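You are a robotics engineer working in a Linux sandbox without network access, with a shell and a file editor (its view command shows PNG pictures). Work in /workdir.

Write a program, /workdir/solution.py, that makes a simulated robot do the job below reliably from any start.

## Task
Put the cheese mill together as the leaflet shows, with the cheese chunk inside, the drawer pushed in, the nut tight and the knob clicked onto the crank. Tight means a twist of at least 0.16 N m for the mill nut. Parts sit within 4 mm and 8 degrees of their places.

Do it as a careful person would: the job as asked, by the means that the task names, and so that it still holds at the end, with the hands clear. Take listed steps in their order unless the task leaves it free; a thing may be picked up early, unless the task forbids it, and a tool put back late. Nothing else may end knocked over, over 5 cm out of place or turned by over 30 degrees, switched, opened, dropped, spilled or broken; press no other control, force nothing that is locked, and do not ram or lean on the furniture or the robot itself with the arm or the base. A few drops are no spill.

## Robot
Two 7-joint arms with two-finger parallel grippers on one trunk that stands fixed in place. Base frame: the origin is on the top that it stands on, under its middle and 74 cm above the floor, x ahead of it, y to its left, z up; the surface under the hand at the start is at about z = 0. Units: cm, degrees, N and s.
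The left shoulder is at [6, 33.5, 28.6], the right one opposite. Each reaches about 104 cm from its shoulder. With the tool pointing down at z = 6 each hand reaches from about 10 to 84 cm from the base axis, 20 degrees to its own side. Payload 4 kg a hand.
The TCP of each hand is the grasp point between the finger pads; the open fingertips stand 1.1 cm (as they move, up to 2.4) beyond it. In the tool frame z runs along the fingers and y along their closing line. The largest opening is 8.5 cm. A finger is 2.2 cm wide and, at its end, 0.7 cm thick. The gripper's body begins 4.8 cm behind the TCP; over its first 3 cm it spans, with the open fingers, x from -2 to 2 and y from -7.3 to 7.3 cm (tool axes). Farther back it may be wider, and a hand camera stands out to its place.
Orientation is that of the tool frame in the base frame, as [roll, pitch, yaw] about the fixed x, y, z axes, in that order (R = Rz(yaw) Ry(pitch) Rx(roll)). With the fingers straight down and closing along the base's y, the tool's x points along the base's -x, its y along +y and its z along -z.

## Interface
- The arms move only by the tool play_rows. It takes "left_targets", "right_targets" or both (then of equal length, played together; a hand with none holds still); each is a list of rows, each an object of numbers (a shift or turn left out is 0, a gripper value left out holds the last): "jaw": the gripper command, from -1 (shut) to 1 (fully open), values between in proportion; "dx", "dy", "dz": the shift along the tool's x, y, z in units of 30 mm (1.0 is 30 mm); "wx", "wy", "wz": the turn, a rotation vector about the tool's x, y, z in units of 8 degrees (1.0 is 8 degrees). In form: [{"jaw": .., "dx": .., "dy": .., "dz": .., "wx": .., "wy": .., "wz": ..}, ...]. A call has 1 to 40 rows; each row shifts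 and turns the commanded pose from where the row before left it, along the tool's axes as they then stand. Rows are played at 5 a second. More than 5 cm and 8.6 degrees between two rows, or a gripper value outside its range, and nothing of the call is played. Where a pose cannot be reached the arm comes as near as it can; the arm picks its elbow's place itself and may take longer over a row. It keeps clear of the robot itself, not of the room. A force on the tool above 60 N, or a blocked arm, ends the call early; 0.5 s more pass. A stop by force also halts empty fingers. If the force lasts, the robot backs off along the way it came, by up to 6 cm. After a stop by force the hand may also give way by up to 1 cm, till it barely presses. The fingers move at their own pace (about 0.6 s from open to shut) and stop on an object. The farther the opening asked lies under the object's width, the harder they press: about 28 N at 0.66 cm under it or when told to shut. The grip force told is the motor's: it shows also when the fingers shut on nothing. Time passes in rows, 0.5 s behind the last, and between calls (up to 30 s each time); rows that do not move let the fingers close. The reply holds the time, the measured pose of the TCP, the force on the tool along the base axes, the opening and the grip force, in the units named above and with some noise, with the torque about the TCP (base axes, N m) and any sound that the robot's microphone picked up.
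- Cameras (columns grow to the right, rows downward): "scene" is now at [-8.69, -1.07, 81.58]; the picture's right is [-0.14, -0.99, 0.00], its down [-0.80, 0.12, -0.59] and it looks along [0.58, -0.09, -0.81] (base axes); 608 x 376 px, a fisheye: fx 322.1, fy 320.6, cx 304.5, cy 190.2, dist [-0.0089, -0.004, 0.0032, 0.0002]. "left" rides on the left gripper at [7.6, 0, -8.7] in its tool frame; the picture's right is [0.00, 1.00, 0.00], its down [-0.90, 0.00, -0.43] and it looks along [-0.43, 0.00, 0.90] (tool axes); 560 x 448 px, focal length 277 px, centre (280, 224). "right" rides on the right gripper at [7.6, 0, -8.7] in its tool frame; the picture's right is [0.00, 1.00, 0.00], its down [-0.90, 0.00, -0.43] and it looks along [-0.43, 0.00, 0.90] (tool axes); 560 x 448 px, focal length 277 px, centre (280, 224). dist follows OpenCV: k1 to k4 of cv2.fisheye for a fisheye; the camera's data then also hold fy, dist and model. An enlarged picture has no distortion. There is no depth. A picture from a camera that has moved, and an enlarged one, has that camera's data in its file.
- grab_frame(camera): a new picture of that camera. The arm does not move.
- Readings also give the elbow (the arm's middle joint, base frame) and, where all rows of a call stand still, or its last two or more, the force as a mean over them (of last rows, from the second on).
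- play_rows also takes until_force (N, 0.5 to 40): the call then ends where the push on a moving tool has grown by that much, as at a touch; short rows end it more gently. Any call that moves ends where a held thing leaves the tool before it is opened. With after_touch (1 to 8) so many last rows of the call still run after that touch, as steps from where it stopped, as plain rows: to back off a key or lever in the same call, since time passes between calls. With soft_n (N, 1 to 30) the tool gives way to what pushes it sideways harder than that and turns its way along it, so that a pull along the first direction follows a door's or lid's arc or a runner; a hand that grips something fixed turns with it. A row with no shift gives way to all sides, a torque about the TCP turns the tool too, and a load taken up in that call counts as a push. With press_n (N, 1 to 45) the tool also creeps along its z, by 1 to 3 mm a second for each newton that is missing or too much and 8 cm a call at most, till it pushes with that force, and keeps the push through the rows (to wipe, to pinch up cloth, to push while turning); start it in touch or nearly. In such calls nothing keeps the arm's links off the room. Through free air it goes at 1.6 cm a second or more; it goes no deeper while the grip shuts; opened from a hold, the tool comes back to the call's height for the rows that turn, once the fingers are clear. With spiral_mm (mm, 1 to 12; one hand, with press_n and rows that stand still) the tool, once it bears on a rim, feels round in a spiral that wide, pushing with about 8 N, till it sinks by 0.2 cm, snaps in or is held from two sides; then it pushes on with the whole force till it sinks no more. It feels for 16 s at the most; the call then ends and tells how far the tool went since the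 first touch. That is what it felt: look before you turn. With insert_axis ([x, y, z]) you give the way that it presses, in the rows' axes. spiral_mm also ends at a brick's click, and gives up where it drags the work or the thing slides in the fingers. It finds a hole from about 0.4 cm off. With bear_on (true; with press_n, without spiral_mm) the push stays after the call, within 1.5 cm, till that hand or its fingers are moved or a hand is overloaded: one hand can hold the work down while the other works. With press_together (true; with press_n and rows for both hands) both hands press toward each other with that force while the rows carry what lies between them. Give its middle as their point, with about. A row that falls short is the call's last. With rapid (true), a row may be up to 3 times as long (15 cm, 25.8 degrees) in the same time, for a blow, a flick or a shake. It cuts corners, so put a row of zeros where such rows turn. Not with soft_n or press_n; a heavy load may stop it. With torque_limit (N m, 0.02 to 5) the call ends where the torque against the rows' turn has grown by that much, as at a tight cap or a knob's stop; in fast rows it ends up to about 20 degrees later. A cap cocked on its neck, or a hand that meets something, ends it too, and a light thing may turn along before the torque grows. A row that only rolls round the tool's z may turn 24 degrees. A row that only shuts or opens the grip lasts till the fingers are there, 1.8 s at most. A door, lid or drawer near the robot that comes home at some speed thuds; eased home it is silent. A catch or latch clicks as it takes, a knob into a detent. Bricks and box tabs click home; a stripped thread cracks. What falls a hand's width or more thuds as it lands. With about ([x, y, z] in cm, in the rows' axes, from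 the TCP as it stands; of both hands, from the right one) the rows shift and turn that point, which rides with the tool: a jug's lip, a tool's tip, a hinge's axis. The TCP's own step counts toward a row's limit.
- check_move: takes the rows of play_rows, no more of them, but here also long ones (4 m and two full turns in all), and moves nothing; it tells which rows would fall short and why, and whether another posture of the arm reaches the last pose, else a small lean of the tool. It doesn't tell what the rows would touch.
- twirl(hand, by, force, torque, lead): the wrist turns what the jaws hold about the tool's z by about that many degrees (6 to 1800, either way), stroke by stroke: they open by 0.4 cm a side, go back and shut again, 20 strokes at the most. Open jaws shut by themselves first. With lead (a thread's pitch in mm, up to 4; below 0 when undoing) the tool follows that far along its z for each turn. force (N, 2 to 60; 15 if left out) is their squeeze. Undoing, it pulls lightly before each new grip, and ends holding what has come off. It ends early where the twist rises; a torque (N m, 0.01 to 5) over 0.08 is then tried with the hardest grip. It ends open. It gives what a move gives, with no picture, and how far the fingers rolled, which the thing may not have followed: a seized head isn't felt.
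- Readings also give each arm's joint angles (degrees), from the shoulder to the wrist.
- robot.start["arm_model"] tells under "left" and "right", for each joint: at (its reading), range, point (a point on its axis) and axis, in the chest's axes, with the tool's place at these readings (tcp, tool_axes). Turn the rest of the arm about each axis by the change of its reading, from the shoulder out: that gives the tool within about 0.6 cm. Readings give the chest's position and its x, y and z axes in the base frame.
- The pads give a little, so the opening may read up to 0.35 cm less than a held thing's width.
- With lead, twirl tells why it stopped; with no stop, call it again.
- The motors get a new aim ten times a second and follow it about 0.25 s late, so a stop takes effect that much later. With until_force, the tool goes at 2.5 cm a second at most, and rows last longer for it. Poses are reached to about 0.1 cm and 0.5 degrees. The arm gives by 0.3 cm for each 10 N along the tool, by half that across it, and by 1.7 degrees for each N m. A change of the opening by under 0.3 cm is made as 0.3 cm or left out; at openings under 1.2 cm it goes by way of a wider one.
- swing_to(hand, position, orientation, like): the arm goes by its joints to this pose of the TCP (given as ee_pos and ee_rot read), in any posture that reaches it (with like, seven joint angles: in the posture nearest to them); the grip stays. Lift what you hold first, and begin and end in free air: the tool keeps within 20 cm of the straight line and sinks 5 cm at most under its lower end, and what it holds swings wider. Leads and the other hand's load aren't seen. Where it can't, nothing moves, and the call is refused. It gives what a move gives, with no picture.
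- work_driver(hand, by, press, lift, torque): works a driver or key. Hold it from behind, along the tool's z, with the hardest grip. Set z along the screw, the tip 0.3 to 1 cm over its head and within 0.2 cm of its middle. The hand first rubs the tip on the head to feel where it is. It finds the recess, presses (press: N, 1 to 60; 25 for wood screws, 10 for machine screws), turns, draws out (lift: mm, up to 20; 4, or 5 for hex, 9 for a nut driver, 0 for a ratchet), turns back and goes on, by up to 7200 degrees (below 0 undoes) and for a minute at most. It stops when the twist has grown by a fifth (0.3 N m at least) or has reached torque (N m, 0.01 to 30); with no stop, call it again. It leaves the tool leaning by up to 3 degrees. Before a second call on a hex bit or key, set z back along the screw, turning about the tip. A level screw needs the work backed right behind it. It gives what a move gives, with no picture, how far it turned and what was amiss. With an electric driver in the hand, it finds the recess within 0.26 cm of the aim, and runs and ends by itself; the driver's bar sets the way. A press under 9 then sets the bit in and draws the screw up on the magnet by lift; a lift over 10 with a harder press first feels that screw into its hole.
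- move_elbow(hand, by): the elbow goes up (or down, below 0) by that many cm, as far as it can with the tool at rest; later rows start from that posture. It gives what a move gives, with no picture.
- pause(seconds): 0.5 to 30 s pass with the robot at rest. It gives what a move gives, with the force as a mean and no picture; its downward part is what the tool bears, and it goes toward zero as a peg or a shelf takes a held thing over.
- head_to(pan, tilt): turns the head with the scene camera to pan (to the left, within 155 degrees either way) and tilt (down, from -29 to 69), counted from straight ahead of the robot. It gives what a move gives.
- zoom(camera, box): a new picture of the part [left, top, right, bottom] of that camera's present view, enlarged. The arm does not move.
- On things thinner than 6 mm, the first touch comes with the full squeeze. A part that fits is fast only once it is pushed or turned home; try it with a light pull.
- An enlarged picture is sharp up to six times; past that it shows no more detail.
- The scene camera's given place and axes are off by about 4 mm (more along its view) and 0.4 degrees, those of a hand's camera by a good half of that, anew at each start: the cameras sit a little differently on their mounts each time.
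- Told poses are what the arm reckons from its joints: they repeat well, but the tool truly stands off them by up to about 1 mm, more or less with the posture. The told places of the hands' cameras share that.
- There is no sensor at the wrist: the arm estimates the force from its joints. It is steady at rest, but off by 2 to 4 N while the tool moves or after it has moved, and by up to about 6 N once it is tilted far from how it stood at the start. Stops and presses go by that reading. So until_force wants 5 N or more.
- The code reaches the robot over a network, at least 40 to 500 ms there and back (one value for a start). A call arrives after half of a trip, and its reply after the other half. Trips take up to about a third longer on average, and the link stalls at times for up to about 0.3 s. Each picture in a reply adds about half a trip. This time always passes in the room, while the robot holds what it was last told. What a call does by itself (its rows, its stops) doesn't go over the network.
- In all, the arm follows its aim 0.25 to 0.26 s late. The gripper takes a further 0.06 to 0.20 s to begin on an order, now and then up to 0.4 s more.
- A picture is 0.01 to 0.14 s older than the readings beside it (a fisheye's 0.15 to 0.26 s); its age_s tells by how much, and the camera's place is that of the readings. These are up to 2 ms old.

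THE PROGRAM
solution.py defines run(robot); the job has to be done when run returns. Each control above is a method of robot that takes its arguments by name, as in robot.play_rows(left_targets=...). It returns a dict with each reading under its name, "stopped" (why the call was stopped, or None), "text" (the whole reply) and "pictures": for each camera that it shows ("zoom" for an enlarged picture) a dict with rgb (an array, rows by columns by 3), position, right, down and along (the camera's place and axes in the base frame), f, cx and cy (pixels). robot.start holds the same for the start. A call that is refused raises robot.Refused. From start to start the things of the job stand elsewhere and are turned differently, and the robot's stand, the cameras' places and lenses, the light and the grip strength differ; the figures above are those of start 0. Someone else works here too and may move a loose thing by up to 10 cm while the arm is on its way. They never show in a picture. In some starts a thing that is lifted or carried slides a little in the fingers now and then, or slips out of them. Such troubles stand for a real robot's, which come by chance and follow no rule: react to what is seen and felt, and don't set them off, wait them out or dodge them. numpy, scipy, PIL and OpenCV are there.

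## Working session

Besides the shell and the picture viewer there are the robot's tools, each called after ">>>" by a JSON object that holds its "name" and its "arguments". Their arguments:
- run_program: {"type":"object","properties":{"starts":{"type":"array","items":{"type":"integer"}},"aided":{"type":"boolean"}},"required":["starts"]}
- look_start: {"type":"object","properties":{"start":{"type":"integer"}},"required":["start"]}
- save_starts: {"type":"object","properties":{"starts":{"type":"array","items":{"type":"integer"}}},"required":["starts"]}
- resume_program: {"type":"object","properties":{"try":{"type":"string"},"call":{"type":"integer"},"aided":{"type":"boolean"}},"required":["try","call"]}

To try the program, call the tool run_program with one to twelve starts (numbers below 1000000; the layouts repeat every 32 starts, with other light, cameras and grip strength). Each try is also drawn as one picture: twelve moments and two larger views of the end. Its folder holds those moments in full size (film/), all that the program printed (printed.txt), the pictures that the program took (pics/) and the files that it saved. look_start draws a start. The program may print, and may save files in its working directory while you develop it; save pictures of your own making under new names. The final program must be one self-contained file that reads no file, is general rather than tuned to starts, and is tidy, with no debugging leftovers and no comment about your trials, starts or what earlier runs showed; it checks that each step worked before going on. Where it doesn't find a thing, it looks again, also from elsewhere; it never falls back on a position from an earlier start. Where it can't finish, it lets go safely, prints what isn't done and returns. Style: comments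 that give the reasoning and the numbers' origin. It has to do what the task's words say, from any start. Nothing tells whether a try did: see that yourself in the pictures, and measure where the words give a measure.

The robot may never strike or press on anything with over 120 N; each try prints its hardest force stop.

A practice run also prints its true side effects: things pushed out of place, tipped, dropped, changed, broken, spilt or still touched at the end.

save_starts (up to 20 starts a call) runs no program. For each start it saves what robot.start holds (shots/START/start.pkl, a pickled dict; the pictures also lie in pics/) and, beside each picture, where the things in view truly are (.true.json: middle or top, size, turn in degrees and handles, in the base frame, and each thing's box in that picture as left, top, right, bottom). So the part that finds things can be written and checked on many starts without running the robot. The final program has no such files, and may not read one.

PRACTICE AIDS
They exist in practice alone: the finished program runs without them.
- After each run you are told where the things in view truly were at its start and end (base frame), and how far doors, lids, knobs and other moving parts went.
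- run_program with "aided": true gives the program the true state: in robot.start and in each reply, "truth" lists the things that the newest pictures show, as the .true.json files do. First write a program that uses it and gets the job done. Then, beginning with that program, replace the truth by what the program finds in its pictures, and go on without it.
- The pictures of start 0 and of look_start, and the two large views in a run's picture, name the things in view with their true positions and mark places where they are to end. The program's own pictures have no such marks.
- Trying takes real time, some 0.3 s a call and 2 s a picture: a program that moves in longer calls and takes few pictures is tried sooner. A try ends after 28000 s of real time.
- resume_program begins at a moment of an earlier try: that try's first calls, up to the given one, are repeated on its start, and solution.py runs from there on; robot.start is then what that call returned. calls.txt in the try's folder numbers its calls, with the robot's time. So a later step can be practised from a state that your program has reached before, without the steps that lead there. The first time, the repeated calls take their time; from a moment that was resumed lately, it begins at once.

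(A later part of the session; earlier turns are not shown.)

```bash
cd /workdir && sed -n 420,612p w/src/i_job.py
```

```text
        top = self.scene.poses['knob'] @ pose((0, 0, SHAPES['knob'].corners[:, 2].max()))
        T = tool(top[:3, 3], bearing(hand.pose[:, 0])) @ pose((0, 0, -tip_at(0)))
        hand.jaw(0)
        hand.go(raised(T, 0.8), 0.6)
        # The bare pin's top lies 1.8 lower.
        if not hand.line(raised(T, -1), 0.2, until_force=TOUCH)['stopped']:
            self.scene.poses.pop('knob')
            raise Trouble('the knob is not on its pin')
        for force in (15, 25, 35, 45, 45):
            if 'snap' not in hand.sound:
                hand.play([{}] * 10, press_n=force)
        hand.go(raised(T, 2), 0.6)
        hand.go(raised(T, 5))
        hand.jaw(WIDEST)
        if 'snap' not in hand.sound:
            raise Trouble('the knob did not click')

    def plan_push(self, out):
        """How the shut fingertips can push home a drawer that stands `out` so far, or None."""
        scene = self.scene
        home, inward = apply(scene.seat('drawer'), (5.97, 0, 1.72)), -scene.poses['mill'][:3, 0]
        back, paths = -inward * (out + 1.5), []
        for turn, tilt in itertools.product((0, 180), (0, 20, 35, -20)):
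            # The fingertips are 2.2 wide, and reach down to the knob's lower edge.
            T = tool(home, bearing(inward) + turn, tilt) @ pose((0, 0, 0.8 - tip_at(0)))
            half = 1.1 * abs(T[:3, 0] @ inward) + 0.8 * max(T[:3, 2] @ inward, 0)
            paths.append(path_through(moved(T, -half * inward), back, back + [0, 0, HOVER]))
        return self.planner.reach(paths, 0, self.hands, skip=['drawer'])

    def clear_for_push(self):
        """Gives a plan for the push. The head's post may leave no room for it behind the drawer;
        then that is first led further in by its knob, in strokes as long as there is room for."""
        scene, seat = self.scene, self.scene.seat('drawer')
        for _ in range(6):
            out = max((inv(seat) @ scene.poses['drawer'])[0, 3], 0)
            choice = self.plan_push(out)
            if choice:
                return choice
            scene.poses['drawer'] = seat @ pose((out, 0, 0))
            ways = ([seat @ pose((x, 0, 0)) for x in np.linspace(out, out - stroke, 6)[1:]]
                    for stroke in (3.5, 2.5, 1.5) if stroke < out - 0.5)
            choice = first(self.plan_lead('drawer', DRAWER_KNOB, way) for way in ways)
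            if choice is None:
                break
            self.lead('drawer', DRAWER_KNOB, *choice)
        raise Trouble('no hand can reach to push the drawer')

    def push_drawer(self):
        """Push the drawer home by its knob; where the fingertips stop tells how far it went."""
        (hand, path, posture), inward = self.clear_for_push(), -self.scene.poses['mill'][:3, 0]
        hand.jaw(0)
        self.travel(hand, posture)
        hand.go(raised(path[5], 3.5))
        if hand.line(path[5], 0.4, until_force=2 * TOUCH)['stopped']:
            raise Trouble("the fingertips met something on their way behind the drawer's knob")
        for force in (TOUCH + 5, 25, 40):
            hand.line(moved(path[-1], 1.5 * inward), 0.2, until_force=force)
            left = (path[-1] - hand.pose)[:3, 3] @ inward
            if left < 0.3:
                break
        hand.go(path[5])
        hand.go(path[0])
        hand.jaw(WIDEST)
        if abs(left) > 0.6:
            raise Trouble(f'the drawer stands {left:.1f} cm out')
        self.scene.poses['drawer'] = self.scene.seat('drawer')
        return hand

    def confirm(self, hand, name):
        """Whether a part that was felt to go home is seen there, too. If not, it counts as loose
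        again; only a drawer that stands out is left in its slot, to be pushed once more."""
        scene, T = self.scene, self.see_at_mill(name, hand)
        if T is None and self.search_for(name):
            T = scene.poses[name]
        elif T is None:
            print(f'The {name} was felt to go home and is seen nowhere else; going on.')
            T = scene.seat(name)
        home = is_home(name, T, scene.seat(name))
        scene.poses[name] = scene.seat(name) if home else T
        if not home and (name != 'drawer' or gap_between(T, scene.seat(name))[0] > DRAWER_PUSH + 1):
            scene.seated.discard(name)
        return home

    def make_room(self, name, cleared):
        """No grasp reaches a part. Move a neighbour away that is not yet `cleared`, first one that
        alone is in the way; or else draw the part into the open, or else keep less far from
        what is fixed; then look again."""
        scene, at = self.scene, middle_of(name, self.scene.poses[name])
        gaps = {other: np.linalg.norm(scene.poses[other][:3, 3] - at)
                for other in scene.loose() if other not in cleared}

        def blocks(other):
            T = scene.poses.pop(other)
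            plan, scene.poses[other] = self.plan_for(name), T
            return plan is not None

        near = [other for other in sorted(gaps, key=gaps.get) if gaps[other] < 25]
        for other in itertools.chain(filter(blocks, near), (other for other in near if gaps[other] < 15)):
            if self.plan_aside(other, at):
                cleared.add(other)
                self.move(other, at)
                return
        way = self.plan_drag(name)
        if way:
            self.drag(name, *way)
        else:
            scene.margins.update(LEAST_MARGINS)
        self.search_for(name)

    def move(self, name, away=None):
        """Take a part to its seat, or only `away` from a point; gives the hand that did it."""
        scene, hand, last, cleared, misses = self.scene, None, None, {name}, 0
        for _ in range(16):
            try:
                if hand:
                    self.back_off(hand)
                if name in scene.seated:
                    return hand
                if name not in scene.poses and not self.search_for(name, last) and not self.search_for(name):
                    break
                plan = self.plan_for(name) if away is None else self.plan_aside(name, away)
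                if plan is None:
                    self.make_room(name, cleared)
                    continue
                if name == 'knob' and not plan.stands:
                    self.aim_crank()
                hand = plan.hand
                if not self.take(plan):
                    # After two misses it is in doubt how the part lies, or that it is the part at all.
                    misses += 1
                    if misses % 2 == 0:
                        self.search_for(name)
                    continue
                if not plan.stands:
                    self.insert(hand)
                    return hand
                self.set_down(hand, plan.stands)
                if away is not None:
                    return hand
                if lean(plan.stands[0]) > 20:
                    self.search_for(name)
            except Trouble as trouble:
                print(f'Trying again: {trouble}.')
                if isinstance(trouble, Lost):
                    scene.poses.pop(name, None)
                    last = hand.pose @ hand.in_hand
        else:
            raise Trouble(f'the {name} could not be brought to its place')
        raise Trouble(f'the {name} could not be found')

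    def fit(self, name):
        scene = self.scene
        if name == 'drawer':
            for other in scene.loose():
                points = apply(scene.poses[other], SHAPES[other].points)
                if other != name and LANE.distance(scene.poses['mill'], points).min() < 0:
                    self.move(other, away=apply(scene.poses['mill'], (8, 0, 0)))
        for _ in range(3):
            hand = self.move(name)
            try:
                if name == 'drawer':
                    hand = self.push_drawer()
                if name == 'knob':
                    self.press_knob(hand)
                if self.confirm(hand, name):
                    return
            except Trouble as trouble:
                print(f'Trying again: {trouble}.')
                for hand in self.hands:
                    self.back_off(hand)
                scene.seated.discard('knob')
        raise Trouble(f'the {name} does not stay in its place')

    def withdraw(self):
        """Put down what is still held and fold the arms away."""
        for hand, step in itertools.product(self.hands, (self.back_off, self.park)):
            try:
                step(hand)
            except (Trouble, self.robot.Refused) as trouble:
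                print(f'While clearing away: {trouble}.')


def run(robot):
    job, done = Job(robot), []
    try:
        job.survey()
        for name in ORDER:
            job.fit(name)
            done.append(name)
        print('The mill is put together.')
    except Exception as trouble:        # whatever stops the job, the hands still have to come clear
        print(f'Stopped: {trouble}. Not done: {", ".join(ORDER[len(done):])}.')
    job.withdraw()
```

```bash
cd /workdir && cat w/src/h_survey.py
```

```text
# ------------------------------------------------------------------- keeping track of things

# Parts of the head's fisheye picture (608 x 376) that, enlarged, cover the table before it.
HEAD_BOXES = ([70, 60, 370, 360], [240, 60, 540, 360], [190, 30, 420, 260])
SURE = 0.5      # a fit counts when this share of its outline lies on edges: twice as much as by chance


def is_sure(name, fit):
    """Of the glass barrel's outline, a quarter is too faint to show."""
    return fit.support > SURE * (0.75 if name == 'barrel' else 1)


def bears_out(name, fit, T):
    """A fit that only finds a part where it is believed to be needs less."""
    return is_sure(name, fit) or (fit.support > 0.7 * SURE and gap_between(fit.pose, T)[0] < 0.3)


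def turns_of(name, T, roughly):
    """The turns worth trying when a part is fitted again; from afar its two ends may be mixed up."""
    period = period_of(name, T)
    if period == 60 and roughly:
        return range(-24, 25, 8)
    return (0,) if not period else (0, -8, 8, 180, 172, 188) if roughly else (0, -8, 8)


def fit_lying(view, name, T, reach, others, roughly=False):
    """Fit a part that lies within `reach` of T. On its side, a round part rocks by some degrees,
    and the knob may have tipped from its head onto its neck."""
    starts, loose = [T], {}
    if 45 < lean(T) < 160:
        starts += [settled(name, T, R) for R in RESTS[name] if roughly and 10 < abs(lean(R) - lean(T)) < 30]
        loose = dict(height=0.08, tip=4)
    best = likeliest(locate([view], SHAPES[name], U, reach, turns_of(name, U, roughly), others, **loose)
                     for U in starts)
    best.pose = spun_like(name, best.pose, T)
    return best


def knob_end(finder, T, believed):
    """T or its reverse. The drawer's box is the same from both ends, and its knob is too little of
    the outline to tell them apart. The brass does; where none shows, the end stays as believed."""
    brass, knob = finder.likeness('nut', 0), Shape(SHAPES['drawer'].solids[-1])

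    def merit(U):
        mask = finder.view.silhouette(knob, U) > 0
        return brass[mask].sum() / max(mask.sum(), 1) + 0.1 * U[:3, 0] @ believed[:3, 0]

    return max(T, T @ pose(yaw=180), key=merit)


def homes(name, seat):
    """The poses of a part in its seat. Until the nut holds it, the crank may tip over the edge of the lid's boss."""
    sags = (0, 7, 14, 21) if name == 'crank' else (0,)
    return [seat @ pose((2.4, 0, 0), pitch=sag) @ pose((-2.4, 0, 0)) for sag in sags]


def is_home(name, T, seat):
    """Whether a part that is seen at T is in its seat: the task's 4 mm and 8 degrees, and the error
    of a fit. No seat lines the cheese up, so there the error counts against it."""
    gaps = [gap_between(spun_like(name, T, home), home) for home in homes(name, seat)]
    return any(length < 0.5 and angle < (7 if name == 'cheese' else 10) for length, angle in gaps)


def is_apart(point, parts):
    """Whether a point is too far from all these (name, pose) to be one of them."""
    return all(np.linalg.norm((point - middle_of(name, T))[:2]) > 2.5 for name, T in parts)


def claim(candidates, taken):
    """Give each name its best candidate, the surest first, so that no spot is given twice."""
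    chosen = {}
    for _, name, T in candidates:
        if name not in chosen and is_apart(middle_of(name, T), {**taken, **chosen}.items()):
            chosen[name] = T
    return chosen


class Workplace:
    """The two hands and the head, with what they know of the table."""

    def __init__(self, robot):
        self.robot, self.scene = robot, Scene()
        chest = np.eye(4)
        chest[:3] = np.c_[np.transpose(robot.start['chest axes']), robot.start['chest position']]
        self.hands = [Hand(robot, side, chest) for side in ('left', 'right')]
        for hand in self.hands:
            self.scene.poses[f'{hand.side} foot'] = pose((*hand.arm.points[0, :2], 0))
        self.planner = Planner(self.scene, self.hands)

    def travel(self, hand, q):
        """Bring a hand to a posture, with the other one folded away."""
        self.park(self.planner.other(hand))
        if not self.follow_route(hand, q):
            hand.refused.append(hand.arm.pose_at(q))
            raise Barred(f'there is no free way for the {hand.side} arm')

    def park(self, hand):
        """Fold an arm away; as long as no free way is found, it goes back the way it came."""
        while not self.follow_route(hand, PARKED):
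            if not hand.trail:
                raise Barred(f'there is no free way back for the {hand.side} arm')
            hand.swing(hand.trail.pop())
        hand.trail.clear()

    def follow_route(self, hand, q):
        """Swing to a posture; if the robot bars the shortest route, try some less like it."""
        if np.abs(hand.q - q).max() < 3:
            return True
        for skipped in (0, 2, 9):
            routes = self.planner.routes(hand, hand.q, q, hand.balls(), beside=self.planner.other(hand).q)
            route = next(itertools.islice(routes, skipped, None), None)
            if route is None:
                break
            with contextlib.suppress(Barred):
                for posture in route:
                    start = hand.q
                    hand.swing(posture)
                    hand.trail.append(start)
                return True
        return False

    def head_views(self, pan, tilt):
        for hand in self.hands:
            self.park(hand)
        self.robot.head_to(pan=pan, tilt=tilt)
        return [self.head_zoom(box) for box in HEAD_BOXES]

    def head_zoom(self, box):
        arms = [link for hand in self.hands for link in hand.arm.links(hand.q)]
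        fixtures = [(self.scene.shapes[n], self.scene.poses[n]) for n in ('post', 'left foot', 'right foot')]
        return View(self.robot.zoom(camera='scene', box=box)['pictures']['zoom'], blockers=arms + fixtures)

    def find_furniture(self, views):
        """Find the table, the mill, the leaflet and the wall behind it."""
        scene = self.scene
        scene.table = Table(views)
        finders = [Finder(view, scene.table) for view in views]
        for name in ('mill', 'leaflet'):
            shape = scene.shapes[name]
            found = [f for finder in finders for f in finder.find(name, shape, [(pose(), 360)], 3)]
            if name == 'leaflet':
                # It is put up to be read from the mill's side.
                found = [f for f in found if apply(inv(f[1]), scene.poses['mill'][:3, 3])[0] > 0]
            if not found:
                raise Trouble(f'the {name} is not in view')
            T = max(found, key=lambda f: f[0])[1]
            view = max(views, key=lambda v: v.inside(v.project(apply(T, shape.points))).mean() + v.f / 1e4)
            # The mill looks much the same from its four sides.
            turns, reach = ((0, 90, 180, 270), 1) if name == 'mill' else ((0,), 4)
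            fits = [locate([view], shape, T @ pose(yaw=turn), reach, (0, -3, 3)) for turn in turns]
            scene.poses[name] = max(fits, key=lambda f: f.support).pose
        scene.shapes['wall'], scene.poses['wall'] = scene.table.wall_behind(scene.poses['leaflet'])

    def candidates(self, views, names, least):
        """(score, name, pose) for what looks at `least` so much like the named parts, the best first."""
        scene, found = self.scene, []
        finders = [Finder(view, scene.table, scene.things(but=('head', 'wall', *names))) for view in views]
        for name, finder in itertools.product(names, finders):
            # The parts are laid out upright, but for the knob, which lies on its side; only a fall changes that.
            rests = (rests_like(name, scene.poses[name])[:1] if name in scene.poses else
                     RESTS[name] if name in scene.handled else [RESTS[name][name == 'knob']])
            found += [(score, name, T) for score, T in
                      finder.find(name, SHAPES[name], [(R, period_of(name, R)) for R in rests]) if score > least]
        return sorted(found, key=lambda c: -c[0])

    def spot(self, views, names):
        """Note where the named parts are, as far as the views show them."""
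        if names:
            taken = {name: self.scene.poses[name] for name in self.scene.loose() if name not in names}
            self.scene.poses.update(claim(self.candidates(views, names, 0.35), taken))

    def refit(self, view, name, reach, roughly):
        """Fit a part in a new picture, within `reach` of where it is believed to be."""
        T, others = self.scene.poses[name], self.scene.things(but=(name, 'head'))
        fit = fit_lying(view, name, T, reach, others, roughly)
        if name == 'drawer' and roughly:
            U = knob_end(Finder(view, self.scene.table, others), fit.pose, T)
            fit = fit if U is fit.pose else fit_lying(view, name, U, 0.3, others)
        return fit

    def watch(self, hand):
        """Check the loose parts that the hand's camera shows well; any of them may have been moved."""
        view, doubtful = hand.look(), self.missing()
        for name in self.scene.loose():
            shape, T = SHAPES[name], self.scene.poses[name]
            others = self.scene.things(but=(name, 'head'))
            shown = len(seen_edges(view, shape, T, others)) / len(shape.edges(T, view.eye))
            if shown > 0.6 and np.linalg.norm(T[:3, 3] - view.eye) < 45:
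                fit = self.refit(view, name, 2, roughly=True)
                if bears_out(name, fit, T):
                    self.scene.poses[name] = fit.pose
                else:
                    doubtful.append(name)
        self.spot([view], doubtful)

    def face(self, point, distance, tilts, headings=range(0, 360, 30), unlike=()):
        """Bring the camera of whichever hand gets there best to face a point, from 22 degrees or
        more off the views that it is to be `unlike`; gives that hand or None."""
        paths, costs = [], []
        for (rank, tilt), heading in itertools.product(enumerate(tilts), headings):
            T = tool((0, 0, 0), heading, tilt)
            if all((T @ CAMERA)[:3, 2] @ unit(point - view.eye) < np.cos(np.radians(22)) for view in unlike):
                paths.append(moved(T, point - apply(T @ CAMERA, (0, 0, distance)))[None])
                costs.append(rank / 2)
        for _ in range(3):
            choice = self.planner.reach(paths, WIDEST, self.hands, costs)
            if choice is None:
                break
            hand, _, posture = choice
            hand.jaw(WIDEST)
            with contextlib.suppress(Barred):
                self.travel(hand, posture)
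                return hand
        return None

    def sights(self, point, radius, hand=None):
        """Up to three close pictures of a point, each from a new side; with a hand, the first from where that is."""
        views = []
        for _ in range(3):
            hand = (hand or self.face(point, 27, (0, 20, 35, 50), unlike=views)
                    or self.face(point, 40, (20, 45, 65, 80), unlike=views))
            if hand is None:
                return
            views.append(hand.look(point, radius))
            yield views[-1]
            hand = None

    def identify(self, name, point):
        """Look closely at a point from two sides, to tell whether the part is there and how it lies."""
        scene = self.scene
        views = list(itertools.islice(self.sights(point, SHAPES[name].radius + 3), 2))
        fit = views and fit_fallen(views, name, point, scene.table, scene.things(but=['head']))
        if fit and is_sure(name, fit):
            scene.poses[name] = fit.pose
        return name in scene.poses

    def outlooks(self, near):
        """Views of the table: of the place where a part was last, then from the head, then from
        the hands over all those stretches that the arms' feet or tall things may hide."""
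        scene = self.scene
        hand = self.face(near * [1, 1, 0], 40, (25, 45, 65))
        if hand:
            yield [hand.look()]
        yield self.head_views(0, 58)
        grid = itertools.product(*(np.linspace(18 - h, h - 18, int(np.ceil(h / 17))) for h in scene.table.half))
        spots = apply(scene.table.pose, [(x, y, 0) for x, y in grid])
        for spot in sorted(spots, key=lambda p: np.linalg.norm(p - near)):
            hand = self.face(spot, 40, (25, 45, 65))
            if hand:
                yield [hand.look()]

    def search_for(self, name, last=None):
        """Find a part that has fallen, has been moved or has not been seen yet; False if it is nowhere."""
        scene, tried = self.scene, []
        near = scene.poses.pop(name, scene.poses['mill'] if last is None else last)[:3, 3]
        # What slips over the mill may hang on the spindle.
        if name in scene.handled and np.linalg.norm((near - scene.seat(name)[:3, 3])[:2]) < 6:
            T = self.see_at_mill(name)
            if T is not None:
                scene.poses[name] = T
                return True
        for views in self.outlooks(near):
            self.spot(views, [other for other in self.missing() if other != name])
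            # A part that leans on something fits none of its rests well, so weak leads are followed, too.
            for _, _, T in self.candidates(views, [name], 0.2)[:4]:
                point = middle_of(name, T)
                if is_apart(point, tried + [(other, scene.poses[other]) for other in scene.loose()]):
                    tried.append((name, T))
                    if self.identify(name, point):
                        return True
        return False

    def measure_leaflet(self):
        """Parts may lie close under the leaflet, so a hand's camera measures it more finely."""
        scene, T = self.scene, self.scene.poses['leaflet']
        hand = self.face(apply(T, (-4, 0, 8)), 42, (60, 45, 75), bearing(-T[:, 0]) + np.arange(-45, 46, 15))
        if hand:
            fit = locate([hand.look()], LEAFLET, T, 3, (0, -3, 3), scene.things(but=('leaflet', 'head')), level=3)
            if fit.support > SURE:
                scene.poses['leaflet'], scene.margins['leaflet'] = fit.pose, 1

    def missing(self):
        return [name for name in ORDER if name not in self.scene.poses]

    def survey(self):
        """Find and measure all that is on the table; after a trouble, again with the head turned a little."""
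        # Nothing on the table is over 27 cm high. The hands start near that and rise as far as they can.
        for hand in self.hands:
            hand.line(raised(hand.pose, max(40 - hand.pose[2, 3], 0)))
        for pan, tilt in ((0, 58), (8, 55), (-8, 61)):
            try:
                views = self.head_views(pan, tilt)
                self.find_furniture(views)
                self.spot(views, ORDER)
                for hand in self.hands:
                    self.calibrate(hand)
                self.measure_leaflet()
                return
            except Trouble as trouble:
                print(f'Looking again: {trouble}.')
                self.hands.reverse()        # one arm may have to go first to let the other by
        raise Trouble('the table could not be surveyed')

    def calibrate(self, hand):
        """Measure the mill, and the error of the hand's camera, from three sides. A hand that
        cannot get there goes by its camera's told place."""
        above = self.scene.poses['mill'][:3, 3] + [0, 0, SPINDLE_TOP + 7]
        paths = [np.array([tool(above, heading + roll) for roll in (-90, -45, 0, 45, 90, 45, 0)])
                 for heading in range(0, 360, 30)]
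        choice = self.planner.reach(paths, WIDEST, [hand])
        if choice is None:
            return
        _, path, q = choice
        hand.jaw(WIDEST)
        self.travel(hand, q)
        hand.mount, tools, fits = np.eye(4), [], []
        for T in path[:5:2]:
            hand.go(T)
            mill, others = self.scene.poses['mill'], self.scene.things(but=('mill', 'head'))
            view = hand.look(apply(mill, (1, 0, 5)), 11)
            fit = locate([view], MILL, mill, 1.5, (0, -2, 2), others, height=0.3, tip=0.5)
            if fit.support < SURE:
                raise Trouble('the mill is not where the head saw it')
            tools.append(hand.pose)
            fits.append(fit)
        hand.mount, self.scene.poses['mill'] = mount_error(tools, fits)

    def inspect(self, hand, name, reach, roughly=False):
        """Refit a part in an enlarged picture."""
        view = hand.look(middle_of(name, self.scene.poses[name]), SHAPES[name].radius + reach + 0.3)
        return self.refit(view, name, reach, roughly)

    def see_at_mill(self, name, hand=None):
        """Look for a part in and round its seat, from more sides as long as there is doubt; gives
        its pose or None. One picture does not tell a part's height, so it is only enough
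        when it is taken by the hand that has just felt the part into its seat."""
        shape, seat, views, fit = SHAPES[name], self.scene.seat(name), [], None
        others = self.scene.things(but=(name, 'head'))
        # An empty seat has edges much like those of its part, so sight alone has to be surer.
        sure = SURE if hand else SURE + 0.2
        for view in self.sights(middle_of(name, seat), shape.radius + (1.2 if hand else 3), hand):
            views.append(view)
            starts = homes(name, seat)
            if len(views) > 1:
                turns = range(0, PERIOD.get(name, 1), 10)
                for rise in (0, 0.8, 1.6):
                    starts += search(view, shape, raised(seat, rise), 2, turns, others)
            fits = [refine(views, shape, U, looseness(U, level=0.3, height=0.3, tip=3), 0.3, others) for U in starts]
            fit = likeliest(fits)
            if fit.support > sure and (is_home(name, fit.pose, seat) if hand else len(views) > 1):
                break
        return fit.pose if fit and fit.support > sure else None

    def see_crank(self):
        """Under the nut the crank can only turn: the angle from its place in the leaflet, or None."""
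        shape, seat, others = SHAPES['crank'], self.scene.seat('crank'), self.scene.things(but=('crank', 'head'))
        for view in self.sights(seat[:3, 3], PIN_AT + 2):
            starts = search(view, shape, seat, 0.3, range(-180, 180, 3), others, frame=seat)
            fit = likeliest(refine([view], shape, U, looseness(U, level=0.15, height=0.1, tip=1), 0.3, others)
                            for U in starts)
            if fit.support > SURE + 0.1 and fit.seen > 0.6:
                return bearing((inv(seat) @ fit.pose)[:, 0])
        return None
```

```bash
cd /workdir && cat w/src/f_plan.py
```

```text
# --------------------------------------------------------------------------------- planning

@dataclass
class Grip:
    """A way to take a part, in the part's own frame."""
    point: tuple        # the point that lies between the pads
    width: float
    lines: list         # directions of the closing lines that hold it
    floor: float        # the fingertips stay above this: its flange, or what stands round its seat
    tilts: tuple = ()   # least, best and greatest tilt of the hand at the seat
    leans: tuple = (0, 180)     # it is only for a part that leans by so much

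    @property
    def opening(self):
        """The opening with which the part is approached and let go: three times its place's error."""
        return min(self.width + 1.3, WIDEST)

    @property
    def on_wall(self):
        return self.width < 0.6


def across(*angles):
    return [pose(yaw=angle + turn)[:3, 0] for angle in angles for turn in (0, 180)]


ANY, ENDS = across(*range(0, 180, 15)), [(0, 0, 1), (0, 0, -1)]
UPRIGHT, FALLEN, OVERTURNED = (0, 20), (20, 180), (120, 180)
# A part's first grip takes it to its seat; the others get it out of a tight spot or set it up
# after a fall. At a tilt of 35 to 45 the camera looks straight down, where errors of height do no
# harm, and the spindle passes in front of the gripper. The nut is screwed along the tool.
GRIPS = {
    'drawer': [Grip((0.2, 0, 1.7), 5.8, across(90), 0, (-35, 35, 60)), Grip((2.9, 0, 2.3), 5.8, across(90), 0),
               Grip((-3.78, 0, 2.7), 0.3, across(0), 0.6, leans=UPRIGHT),
               *(Grip((0.3, y, 2.7), 0.3, across(90), 0.6, leans=UPRIGHT) for y in (-2.75, 2.75)),
               *(Grip((0, y, z), 7.9, across(0), 0, leans=FALLEN) for z in (2.6, 0.8) for y in (-2.2, 2.2))],
    'disc': [Grip((0, 0, 1.3), 1.6, ANY, 0.15, (35, 45, 60), UPRIGHT),
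             Grip((0, 0, 0.1), 7.4, ANY, 0, leans=OVERTURNED)],
    'cheese': [Grip((0, 0, 2.4), 4.1, across(90), 1.1, (-20, 35, 60)), Grip((0, 0, 2.4), 1.84, across(0), 0)],
    'barrel': [Grip((0, 0, 5.2), 7.4, ANY, 3, (20, 35, 60)), Grip((0, 0, 6.4), 7.4, ANY, 0),
               *(Grip((0, 0, z), 7.4, ANY, 0, leans=FALLEN) for z in (3.5, 0.6)),
               Grip((-2.7, 0, 3.5), 7, ENDS, 0, leans=FALLEN)],
    # Lying, the plate rolls as the fingers shut, until two flats of its hexagon face them.
    'plate': [Grip((0, 0, 5.5), 1.5, across(0, 60, 120), 4, (0, 35, 60), UPRIGHT),
              *(Grip((0, 0, z), width, ANY, 0, leans=FALLEN) for z, width in ((3.5, 1.6), (5, 1.6), (0.4, 6.3)))],
    'lid': [Grip((0, 0, 2.2), 4.78, ANY, 1.25, (0, 35, 45), UPRIGHT),
            Grip((0, 0, 0.9), 7.52, ANY, 0, leans=FALLEN)],
    # The crank's hub holds firmly only in line with the flats of its hexagon.
    'crank': [Grip((0, 0, 0.8), 2.85, across(60, 120), 0, (0, 0, 20), UPRIGHT),
              *(Grip((x, 0, 0.3), 1.3, across(90), -0.1) for x in (3, 5.4)),
              *(Grip((0, y, 0.5), 1.03, ENDS, 0) for y in (-1, 1))],
    'nut': [Grip((0, 0, 1.2), 2.66, ANY, 0, (0, 0, 0)), Grip((0, 0, 1.6), 2.66, ANY, 0, leans=FALLEN)],
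    'knob': [Grip((0, 0, 2.2), 2.5, ANY, 0, (0, 0, 0)), Grip((0, 0, 1.55), 3.1, ENDS, 0)],
}
DRAWER_KNOB = Grip((6, 0, 1.72), 1.74, across(90), 0)      # so far out that tilted pads clear the drawer's face
TILTS = (0, 10, 20, 35, 45, 60, -10, -20, -35, -45)
BITE = 0.9          # the gripped point lies this far behind the fingertips
HOVER = 14          # swings begin and end this far above a part on the table
DRAWER_SLIDE = 2.6  # from a centimetre before the slot to where the fingers must let go ...
DRAWER_PUSH = 6.45  # ... which leaves this much to be pushed
# The cost of a degree of each joint with a part in the hand: joints 5 and 6 tip it.
CARRYING = np.array([1, 1, 1, 1, 3, 3, 1]) / 600
CEILING, OVERHANG = 90, np.repeat([4, 17], [5, 10])     # for the hand's and the arm's middle line
# What to keep from each thing: about twice the error of its place. The leaflet and the wall
# are at first only known from the head's camera.
MARGINS = {'mill': 0.15, 'leaflet': 3, 'wall': 2.5, 'post': 0.7, 'head': 3, 'left foot': 2, 'right foot': 2}
LEAST_MARGINS = {'wall': 1.5, 'left foot': 1.2, 'right foot': 1.2}      # a little over that error


class Scene:
    """Where the things are believed to be."""

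    def __init__(self):
        self.shapes = {**SHAPES, 'mill': MILL, 'leaflet': LEAFLET, 'post': POST, 'head': HEAD,
                       'left foot': ARM_FOOT, 'right foot': ARM_FOOT}
        self.poses = {'post': pose(), 'head': pose()}
        self.margins = dict(MARGINS)
        self.seated, self.handled, self.table = set(), set(), None

    def things(self, but=()):
        return [(self.shapes[name], T) for name, T in self.poses.items() if name not in but]

    def seat(self, name):
        """Where a part belongs. The knob goes with the crank, which can turn."""
        return (self.poses['crank'] @ inv(SEATS['crank']) if name == 'knob' else self.poses['mill']) @ SEATS[name]

    def loose(self):
        return [name for name in ORDER if name in self.poses and name not in self.seated]

    def clearance(self, balls, skip=(), target=None):
        """The room that each set of balls has beyond the margins, up to 4; below 0 it collides.
        The `target`, a shape with its pose, is what the fingers close round: it has no margin."""
        points, radii = balls[..., :3].reshape(-1, 3), balls[..., 3].ravel()
        # The fingertips may come down to the table; all that is thicker keeps 7 mm from it.
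        room = np.where(points[:, 2] < radii + 0.7 * (radii > 1), -1.0, 4.0)
        things = [(self.shapes[name], T, 0.05 if name in self.seated else self.margins.get(name, 0.5))
                  for name, T in self.poses.items() if name not in skip]
        for shape, T, margin in things + ([(*target, 0.05)] if target else []):
            reach = shape.radius + radii + margin + 4
            i = np.flatnonzero(((points - apply(T, shape.middle)) ** 2).sum(1) < reach ** 2)
            room[i] = np.minimum(room[i], shape.distance(T, points[i]) - radii[i] - margin)
        return room.reshape(balls.shape[:-1]).min(-1)


@dataclass
class Grasp:
    name: str
    grip: Grip
    line: np.ndarray
    tilt: float
    slant: float        # how far the way out goes back along the hand as it rises

    def pose(self, T):
        """The hand's pose on the part when that lies at T."""
        point, t = apply(T, self.grip.point), np.radians(self.tilt)
        # The lower corner of a tilted pad (2.2 wide) keeps 2.5 mm from the floor.
        floor = T[2, 3] + self.grip.floor if lean(T) < 20 else 0
        point[2] = max(point[2], floor + 0.25 + BITE * np.cos(t) + 1.1 * abs(np.sin(t)))
        G = tool(point, bearing(T[:3, :3] @ self.line) + 90, self.tilt)
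        return G @ pose((0, 0, BITE - tip_at(self.grip.width)))

    def path(self, T):
        """The way down to it. At its corner the fingertips are 2.5 cm above the part."""
        G = self.pose(T)
        rise = apply(T, SHAPES[self.name].corners)[:, 2].max() + 2.5 - apply(G, (0, 0, tip_at(WIDEST)))[2]
        return path_through(G, (0, 0, rise), (*(-self.slant * G[:2, 2]), HOVER))

    def checks(self, T):
        """The options for the clearance of that way. A grip on a wall puts a finger inside the part."""
        return dict(skip=[self.name], target=None if self.grip.on_wall else (SHAPES[self.name], T))


def path_through(T, *offsets):
    """Poses along straight stretches from T by way of the offsets, reversed so as to end at T."""
    corners = np.array([(0, 0, 0), *offsets], float)
    shifts = [a + (b - a) * k / 5 for a, b in zip(corners, corners[1:]) for k in range(5)] + [corners[-1]]
    return np.array([moved(T, shift) for shift in shifts[::-1]])


def peek_shift(name, T):
    """The level shift, away from the camera's side, that shows the seat beside the held part."""
    back = unit(np.cross(T[:3, 1], [0, 0, 1]))
    return back * ({'crank': 3.5, 'cheese': 4.5}.get(name) or SHAPES[name].corners[:, 0].max() + 1.6)


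def entry_rise(name):
    """How far above its seat a part clears the spindle, even if it has slid down by a centimetre."""
    return SPINDLE_TOP + 1.4 - SEATS[name][2, 3]


@dataclass
class Plan:
    hand: object
    grasp: Grasp
    posture: np.ndarray     # above the part
    stands: list            # the poses in which the part may be put on the table; None for its seat


class Planner:
    def __init__(self, scene, hands):
        self.scene, self.hands = scene, hands

    def other(self, hand):
        return next(h for h in self.hands if h is not hand)

    def effort(self, hand, postures):
        """A cost for the way to each posture, for which the other arm has to be folded away."""
        way = np.abs(postures - hand.q)
        return (way @ CARRYING if hand.holds else way.max(1) / 300) + np.abs(self.other(hand).q - PARKED).max() / 300

    def room(self, hand, q, balls=None, beside=PARKED, **options):
        """Clearance of the arm, and of the balls at its tool, in each posture: from the things,
        from its own upper arm and from the other arm, which stands in the posture `beside`."""
        T, spine = hand.arm.spine(q)
        other = self.other(hand).arm.spine(beside[None])[1][0]
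        # The tubes have a radius of 4.6 and the hand of about 8; the rest is a margin.
        tubes = np.concatenate([spine, np.full((*spine.shape[:2], 1), 6)], 2)
        front = tubes[:, 4:8] if balls is None else np.concatenate([tubes[:, 4:8], placed(balls, T)], 1)
        # The elbow has to pass a wall as near as the shoulder stands, so it asks for no room to spare.
        elbow = 4 * (self.scene.clearance(tubes[:, 8:13], **options) + 0.5)
        folded = np.linalg.norm(spine[:, :3, None] - spine[:, None, 10:], axis=3).min((1, 2))
        crossed = np.linalg.norm(spine[:, :, None] - other, axis=3).min((1, 2))
        # Only the space over the table is known to be free, up to where the folded arms stand.
        within = (CEILING - spine[..., 2]).min(1)
        if self.scene.table:
            within = np.minimum(within, (self.scene.table.margin(spine) + OVERHANG).min(1))
        return np.min([self.scene.clearance(front, **options), elbow, folded - 16, crossed - 16, within], 0)

    def stations(self, paths, opening, hands, **options):
        """For each hand, the postures from which rows can follow the paths without touching
        anything: their path numbers, costs and joint angles."""
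        room, found = np.zeros(len(paths)), {hand: [] for hand in hands}
        # There may be thousands of paths; batches keep the arrays small.
        for batch in np.array_split(np.arange(len(paths)), 1 + len(paths) // 150):
            room[batch] = self.scene.clearance(placed(hand_balls(opening), paths[batch]), **options).min(1)
            for hand in hands:
                allowed = np.array([i for i in batch if room[i] > 0 and not hand.was_refused(paths[i, 0])], int)
                index, start = hand.arm.postures(paths[allowed, 0])
                index, q = allowed[index], start
                good, cost, least = np.ones(len(q), bool), np.zeros(len(q)), room[index]
                for k in np.linspace(0, paths.shape[1] - 1, 4).round().astype(int):
                    q, miss = hand.arm.approach(q, paths[index, k], 5 if k else 1)
                    good &= (miss < 0.1) & (hand.arm.slack(q).min(1) > 5)
                    cost = np.maximum(cost, hand.arm.strain(q))
                    least = np.minimum(least, self.room(hand, q, **options))
                good &= least > 0
                found[hand].append((index[good], (cost + 0.4 * (2.5 - least).clip(0))[good], start[good]))
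        return {hand: [np.concatenate(column) for column in zip(*batches)] for hand, batches in found.items()}

    def can_follow(self, hand, path, opening, **options):
        """Whether rows can follow a path from where the hand is."""
        q = [hand.q[None]]
        for T in path:
            q.append(hand.arm.approach(q[-1], T[None], 4)[0])
        q = np.vstack(q[1:])
        return (gap_between(hand.arm.pose_at(q[-1]), path[-1])[0] < 0.1 and hand.arm.slack(q).min() > 2
                and self.room(hand, q, hand_balls(opening), **options).min() > -0.2)

    def routes(self, hand, start, end, balls, **options):
        """Lists of postures between which joint motion keeps 2 cm more than the margins (or what
        the ends keep): the direct way first, then ways by one posture in between."""
        need = min(2.0, self.room(hand, np.array([start, end]), balls, **options).min()) - 0.4

        def clear(a, b):
            q = np.linspace(a, b, 3 + int(np.abs(b - a).max() / 3))
            return self.room(hand, q, balls, **options).min() > need

        if clear(start, end):
            yield [end]
        middle, random = (start + end) / 2, np.random.default_rng(0)
        vias = middle + random.normal(size=(120, 7)) * random.uniform(8, 45, (120, 1))
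        vias = np.vstack([vias, np.linspace(middle, PARKED, 5)[1:]])
        vias = vias[(hand.arm.slack(vias).min(1) > 5) & (self.room(hand, vias, balls, **options) > 2)]
        for via in sorted(vias, key=lambda q: np.abs(q - middle).sum()):
            if not hand.was_refused(hand.arm.pose_at(via)) and clear(start, via) and clear(via, end):
                yield [via, end]

    def reach(self, paths, opening, hands, costs=None, **options):
        """The cheapest (hand, path, posture) that a hand can get to, or None."""
        if not paths:
            return None
        choices = []
        for hand, (index, cost, q) in self.stations(np.array(paths), opening, hands, **options).items():
            cost = cost + self.effort(hand, q) + (0 if costs is None else np.array(costs)[index])
            choices += [(c, hand, paths[i], posture) for c, i, posture in zip(cost, index, q)]
        choices.sort(key=lambda c: c[0])
        return next(((hand, path, q) for _, hand, path, q in choices[:12]
                     if any(self.routes(hand, hand.q, q, hand.balls()))), None)

    def delivery(self, name, T, to_seat):
        """The hand's way to the pose T, in which it lets go of a part."""
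        if not to_seat:
            return path_through(T, (0, 0, HOVER))
        if name == 'drawer':
            out = self.scene.poses['mill'][:3, 0] * DRAWER_SLIDE
            return path_through(T, out, out + [0, 0, HOVER])
        up = np.array([0, 0, entry_rise(name)])
        return path_through(T, up, up + peek_shift(name, T) + [0, 0, 0.6])

    def picks(self, name, grip, T):
        """The grasps of one grip on a part that lies at T, and the hands' stations for them; or None."""
        grasps = [Grasp(name, grip, line, tilt, slant)
                  for line in grip.lines if abs(T[2, :3] @ line) < 0.15 and grip.leans[0] <= lean(T) <= grip.leans[1]
                  for tilt in TILTS if abs(tilt) <= 20 or not grip.on_wall
                  for slant in ((0, 10) if abs(tilt) >= 20 else (0,))]
        if not grasps:
            return None
        paths = np.array([grasp.path(T) for grasp in grasps])
        # The lifted part has to get out along the same way, no closer to anything than it lies.
        load = placed(load_balls(name, np.eye(4)), paths @ inv(paths[:, -1:]) @ T)
        room = self.scene.clearance(load + [0, 0, 0.5, 0], skip=[name])
        free = np.flatnonzero(room.min(1) > np.minimum(room[:, -1], 0) - 0.4)
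        grasps = [grasps[i] for i in free]
        stations = grasps and self.stations(paths[free], grip.opening, self.hands, **grasps[0].checks(T))
        return (grasps, stations) if grasps and any(len(s[0]) for s in stations.values()) else None

    def transfer(self, T, picks, goals, to_seat):
        """The cheapest plan that takes a part from T to one of the goals by one of the picks, or None."""
        grasps, starts = picks
        name, grip = grasps[0].name, grasps[0].grip
        # Over the table the hand may also be rolled, by up to 50 degrees.
        least, best, most, roll = (*grip.tilts, 0.15) if to_seat else (-60, 0, 75, 0.77)
        ends, pairs = {}, []
        for i in np.unique(np.concatenate([index for index, _, _ in starts.values()])):
            held = inv(T) @ grasps[i].pose(T)
            for E in (goal @ held for goal in goals):
                tilt = np.degrees(np.arctan2(E[2, 0], -E[2, 2]))
                if least - 3 < tilt < most + 3 and abs(E[2, 1]) < roll:
                    k = ends.setdefault(tuple(np.round(E[:3].ravel(), 2)), (len(ends), E))[0]
                    pairs.append((i, k, abs(tilt - best) / 40 + 0.3 * (grasps[i].tilt < 0) + grasps[i].slant / 50))
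        if not pairs:
            return None
        table = np.full((len(grasps), len(ends)), np.inf)
        for i, k, cost in pairs:
            table[i, k] = cost
        paths = np.array([self.delivery(name, E, to_seat) for _, E in ends.values()])
        hands, choices = [hand for hand in self.hands if len(starts[hand][0])], []
        for hand, (k, end_cost, end) in self.stations(paths, grip.opening, hands, skip=[name]).items():
            i, cost, start = starts[hand]
            total = (table[np.ix_(i, k)] + (cost + self.effort(hand, start))[:, None] + end_cost
                     + cdist(start * CARRYING, end * CARRYING, 'cityblock'))
            for a, b in zip(*np.unravel_index(np.argsort(total, None)[:4], total.shape)):
                if total[a, b] < np.inf:
                    choices.append((total[a, b], hand, grasps[i[a]], start[a], end[b]))
        for _, hand, grasp, start, end in sorted(choices, key=lambda c: c[0]):
            balls = np.vstack([hand_balls(grip.width), load_balls(name, inv(grasp.pose(T)) @ T)])
            if (any(self.routes(hand, hand.q, start, hand_balls(grip.opening)))
                    and any(self.routes(hand, start, end, balls, skip=[name]))):
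                return Plan(hand, grasp, start, None if to_seat else goals)
        return None
```

```bash
cd /workdir && cat w/src/b_shapes.py | sed -n 1,224p
```

```text
# ----------------------------------------------------------------------------------- shapes

class Solid:
    """A convex piece: an outline (anticlockwise), scaled and stacked by (scale, z) pairs.

    It keeps its edges as sample points with the normals of the two faces that meet there.
    `holes` are outlines drawn on its end faces. A solid that is not `opaque` hides nothing."""

    def __init__(self, outline, stack, holes=(), at=np.eye(4), opaque=True, glass=False):
        outline = np.asarray(outline, float)
        rings = np.array([np.c_[outline * s, np.full(len(outline), z)] for s, z in stack])
        self.at, self.opaque, self.round = at, opaque and not glass, len(outline) > 12
        self.low, self.high = rings.min((0, 1)), rings.max((0, 1))
        self.bore = np.abs(holes[0]).max() if holes else -np.inf
        after = np.roll(rings, -1, 1)
        sides = unit(np.cross(after[:-1] - rings[:-1], rings[1:] - rings[:-1]))
        top = np.tile([0, 0, 1.0], (1, len(outline), 1))
        faces = np.concatenate([-top, sides, top])
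        edges = [(rings, after, faces[:-1], faces[1:]),
                 (rings[:-1], rings[1:], np.roll(sides, 1, 1), sides)]
        for hole, end in itertools.product(holes, (0, -1)):
            a = np.c_[hole, np.full(len(hole), stack[end][1])]
            edges.append((a, np.roll(a, -1, 0), np.tile(faces[end, 0], (len(a), 1)), np.zeros_like(a)))
        a, b, n1, n2 = (np.vstack([e[k].reshape(-1, 3) for e in edges]) for k in range(4))
        length = np.linalg.norm(b - a, axis=1)
        spacing = np.clip(np.max(self.high - self.low) / 25, 0.1, 0.8)
        count = np.ceil(length / spacing).astype(int)
        i = np.repeat(np.arange(len(a)), count)
        share = np.concatenate([(np.arange(n) + 0.5) / n for n in count])
        R = at[:3, :3]
        self.points = apply(at, a[i] + share[:, None] * (b - a)[i])
        self.tangents, self.n1, self.n2 = unit(b - a)[i] @ R.T, n1[i] @ R.T, n2[i] @ R.T
        self.lengths = (length / count)[i]
        # Faces that meet at over 50 degrees show an edge; flatter ones only as an outline.
        self.sharp = (self.n1 * self.n2).sum(1) < np.cos(np.radians(50))
        self.always = self.sharp & glass
        self.corners = apply(at, rings.reshape(-1, 3))
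        few = slice(None, None, 2 if self.round else 1)
        self.normals = np.vstack([sides[:, few].reshape(-1, 3), faces[[0, -1], 0]]) @ R.T
        on_face = np.vstack([rings[:-1, few].reshape(-1, 3), rings[[0, -1], 0]])
        self.offsets = (self.normals * apply(at, on_face)).sum(1)

    def hides(self, points, eye, skin):
        """Which sight lines from the eye to the points pass more than `skin` deep through it."""
        outside = points @ self.normals.T - self.offsets + skin
        rate = (eye - points) @ self.normals.T
        t = -outside / np.where(np.abs(rate) < 1e-9, 1e-9, rate)
        return np.where(rate < 0, t, 0).max(1).clip(0) < np.where(rate < 0, 1, t).min(1).clip(None, 1)

    def distance(self, points):
        """Distance from its bounding tube or box, below 0 inside."""
        p = (points - self.at[:3, 3]) @ self.at[:3, :3]
        d = np.abs(p - (self.low + self.high) / 2) - (self.high - self.low) / 2
        if self.round:
            r = np.hypot(p[..., 0], p[..., 1])
            d = np.stack([np.maximum(r - self.high[0], self.bore - r), d[..., 2]], -1)
        return np.linalg.norm(d.clip(0), axis=-1) + d.max(-1).clip(None, 0)


def turned(*profile, **options):
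    return Solid(ring(1), profile, **options)


def oblong(x0, x1, y0, y1):
    return np.array([[x0, y0], [x1, y0], [x1, y1], [x0, y1]])


def bevelled(x, y, bevel):
    quarter = np.array([[x, y - bevel], [x - bevel, y]])
    return np.vstack([quarter, quarter[::-1] * [-1, 1], -quarter, quarter[::-1] * [1, -1]])


def block(x0, x1, y0, y1, z0, z1, **options):
    return Solid(oblong(x0, x1, y0, y1), [(1, z0), (1, z1)], **options)


class Shape:
    """A rigid thing made of convex solids."""

    def __init__(self, *solids, black=False):
        self.solids, self.black = solids, black
        for name in ('points', 'tangents', 'n1', 'n2', 'lengths', 'sharp', 'always', 'corners'):
            setattr(self, name, np.concatenate([getattr(s, name) for s in solids]))
        self.middle = (self.corners.min(0) + self.corners.max(0)) / 2
        self.radius = np.linalg.norm(self.corners - self.middle, axis=1).max()

    def hides(self, T, points, eye, skin=0.03):
        points, eye = apply(inv(T), points), apply(inv(T), eye)
        hidden = np.zeros(len(points), bool)
        for solid in self.solids:
            if solid.opaque:
                hidden |= solid.hides(points, eye, skin)
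        return hidden

    def edges(self, T, eye, others=()):
        """Indices of the edge samples that can be seen from the eye, past the other things."""
        sight = unit(apply(inv(T), eye) - self.points)
        front1, front2 = (sight * self.n1).sum(1) > 0, (sight * self.n2).sum(1) > 0
        i = np.flatnonzero((front1 != front2) | (self.sharp & front1) | self.always)
        i = i[~self.hides(T, apply(T, self.points[i]), eye)]
        if self.black and lean(T) > 45:
            # Only level faces gleam. Without them, an edge with the thing on both sides does not show.
            beside, behind = 0.15 * unit(np.cross(sight[i], self.tangents[i])), self.points[i] - 10 * sight[i]
            i = i[~(self.hides(T, apply(T, behind + beside), eye) & self.hides(T, apply(T, behind - beside), eye))]
        for shape, U in others:
            i = i[~shape.hides(U, apply(T, self.points[i]), eye, skin=0.0)]
        return i

    def distance(self, T, points):
        local = (points - T[:3, 3]) @ T[:3, :3]
        return np.min([s.distance(local) for s in self.solids], 0)


# The mill's frame: the origin on the table under the spindle, x out of the drawer's slot.
APRON, DECK, SPINDLE_TOP = 1.0, 5.8, 17.35
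MILL = Shape(
    block(-5.98, 9.38, -6.9, 6.9, 0, APRON),
    block(-4.68, 4.68, -4.68, 4.68, APRON, DECK),
    turned((4.39, DECK), (4.39, 6.8), holes=[ring(3.95)], opaque=False),
    turned((0.39, 5.5), (0.39, SPINDLE_TOP - 0.15), (0.3, SPINDLE_TOP)))

# The leaflet's frame: the origin under the middle of its lower edge, x the way it faces.
LEAFLET = Shape(block(-0.2, 0, -21, 21, 0, 30.5, at=pose(pitch=-30.2)), block(-19.3, 0, -21, 21, 0, 0.2))

# The head's post with its foot and bracket, and an arm's foot, in the base frame.
POST = Shape(turned((4.9, 0), (4.9, 8.5)), block(-7, 6.9, -2.7, 2.7, 8.5, 10.5),
             turned((1.8, 0), (1.8, 52), at=pose((-0.4, 0, 10), pitch=-14.3)))
ARM_FOOT = Shape(turned((5, 0), (5, 35)))
HEAD = Shape(turned((9, 60), (9, 92), at=pose((-11, 0, 0))))

CHEESE_OUTLINE = [(-0.92, -0.9), (0, -2.05), (0.5, -1.42), (0.8, -0.73), (0.92, 0),
                  (0.8, 0.73), (0.5, 1.42), (0, 2.05), (-0.92, 0.9)]

# Each part's frame: the origin in the middle of its underside as it sits in the mill, z up;
# x toward the drawer's knob, the cheese's rind, a flat of the hexagon, the crank's pin.
PIN_AT, PIN_TOP, CRANK_ARM_TOP = 7.15, 1.9, 0.6
SHAPES = {
    'drawer': Shape(Solid(bevelled(3.93, 2.88, 0.2), [(0.96, 0), (1, 0.14), (1, 3.22), (0.96, 3.36)]),
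                    block(-3.66, 3.66, -2.61, 2.61, 3.06, 3.36, opaque=False),      # the rim's inner edge
                    turned((0.49, 3.9), (0.49, 4.7), at=pose((0, 0, 1.72), pitch=90)),
                    turned((0.49, 4.7), (0.87, 5), (0.87, 5.82), (0.72, 5.97), at=pose((0, 0, 1.72), pitch=90))),
    'disc': Shape(turned((3.7, 0), (3.7, 0.15), holes=[ring(0.45)]),
                  turned((0.8, 0.15), (0.8, 1.6), holes=[ring(0.45)])),
    'cheese': Shape(Solid(CHEESE_OUTLINE, [(1, 0), (1, 3.4)])),
    'barrel': Shape(turned((3.7, 0), (3.7, 7), holes=[ring(3.3)], glass=True)),
    'plate': Shape(turned((3.15, 0), (3.15, 0.4), holes=[ring(0.45)]),
                   Solid(ring(0.866, 6, 30), [(1, 0.4), (1, 6.6)], holes=[ring(0.45)]), black=True),
    'lid': Shape(turned((3.2, 0), (3.2, 0.6)), turned((3.76, 0.6), (3.76, 1.2)),
                 turned((2.39, 1.2), (2.39, 2.6), holes=[ring(0.95)])),
    'crank': Shape(turned((1.44, 0), (1.44, 1.03), holes=[ring(0.9, 6, 30)]),
                   Solid([(1.25, -0.65), (7.45, -0.65), (7.85, -0.4), (8, 0), (7.85, 0.4), (7.45, 0.65),
                          (1.25, 0.65)], [(1, 0), (1, CRANK_ARM_TOP)]),
                   turned((0.27, CRANK_ARM_TOP), (0.27, PIN_TOP - 0.08), (0.21, PIN_TOP),
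                          at=pose((PIN_AT, 0, 0)))),
    'nut': Shape(turned((0.82, 0), (0.9, 0.08), (0.9, 0.4), holes=[ring(0.5)]),
                 turned((1.32, 0.4), (1.36, 0.52), (1.36, 1.28), (1.32, 1.4), holes=[ring(0.43)])),
    'knob': Shape(turned((0.81, 0), (0.89, 0.1), (0.89, 1.36), holes=[ring(0.38)]),
                  turned((0.89, 1.36), (1.13, 1.66), (1.24, 1.8), (1.24, 2.62), (1.11, 2.9), (0.61, 3.1))),
}
ORDER = list(SHAPES)

# Where the parts sit in the mill's frame: each height is the sum of the parts under it. The
# leaflet draws the cheese and the crank to the right of the drawer.
SEATS = {
    'drawer': pose((0.55, 0, APRON)), 'disc': pose((0, 0, DECK)), 'cheese': pose((0, 2, 5.95), 90),
    'barrel': pose((0, 0, 5.95)), 'plate': pose((0, 0, 9.35), 90), 'lid': pose((0, 0, 12.35)),
    'crank': pose((0, 0, 14.95), 90), 'nut': pose((0, 0, 16.1)),
    'knob': pose((0, PIN_AT, 14.95 + CRANK_ARM_TOP)),
}
# The turn about its z after which a part looks the same; 0 for a round one.
PERIOD = {'drawer': 360, 'cheese': 360, 'crank': 360, 'plate': 60}
REVERSIBLE = ('cheese', 'barrel')       # the same either end up


def spun_like(name, T, reference):
    """T turned toward the reference, as far as that leaves the part the same."""
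    if name in REVERSIBLE and T[:3, 2] @ reference[:3, 2] < 0:
        T = T @ pose((0, 0, 2 * SHAPES[name].middle[2]), roll=180)
    off = bearing((inv(T) @ reference)[:, 0])
    return T @ pose(yaw=off - wrap(off, PERIOD[name]) if name in PERIOD else off)


def middle_of(name, T):
    return apply(T, SHAPES[name].middle)


def lowest(name, T):
    return apply(T, SHAPES[name].corners)[:, 2].min()


def resting(name, pitch=0.0, roll=0.0, spin=0.0):
    """The part's pose on the table, so spun about its own z and tipped, with its middle over the origin."""
    T = pose(pitch=pitch, roll=roll) @ pose(yaw=spin)
    x, y, _ = middle_of(name, T)
    return moved(T, [-x, -y, -lowest(name, T)])


# The ways in which a part can lie after a fall, upright first. The odd angles are those at which
# two of its edges touch the table.
RESTS = {name: [resting(name, *angles) for angles in [(), *fallen]] for name, fallen in {
    'drawer': [(0, 90), (0, -90), (180,), (-90,)], 'disc': [(153.4,), (180,)], 'cheese': [(90,), (-90,)],
    'barrel': [(90,)], 'plate': [(111.2, 0, 30)], 'lid': [(180,), (90,)],
    'crank': [(186,), (6, 90), (6, -90)], 'nut': [(90,), (180,)], 'knob': [(93,), (75,), (180,)]}.items()}


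def period_of(name, T):
    """The turn about the vertical after which a part that lies at T looks the same."""
    return PERIOD.get(name, 0) if not 15 < lean(T) < 165 else 360


def rests_like(name, T):
    """The part's rests, the one that is tipped most like T first."""
    return sorted(RESTS[name], key=lambda R: -R[2, :3] @ T[2, :3])


def settled(name, T, rest=None):
    """The part's pose when it has fallen from T into a rest. Left to itself it takes the nearest
    one, or rights itself from up to 70 degrees."""
    if rest is None:
        rest = RESTS[name][0] if lean(T) < 70 else rests_like(name, T)[0]
    turn = T[:3, :3] @ rest[:3, :3].T
    return pose((*middle_of(name, T)[:2], 0), bearing([turn[0, 0] + turn[1, 1], turn[1, 0] - turn[0, 1]])) @ rest
```

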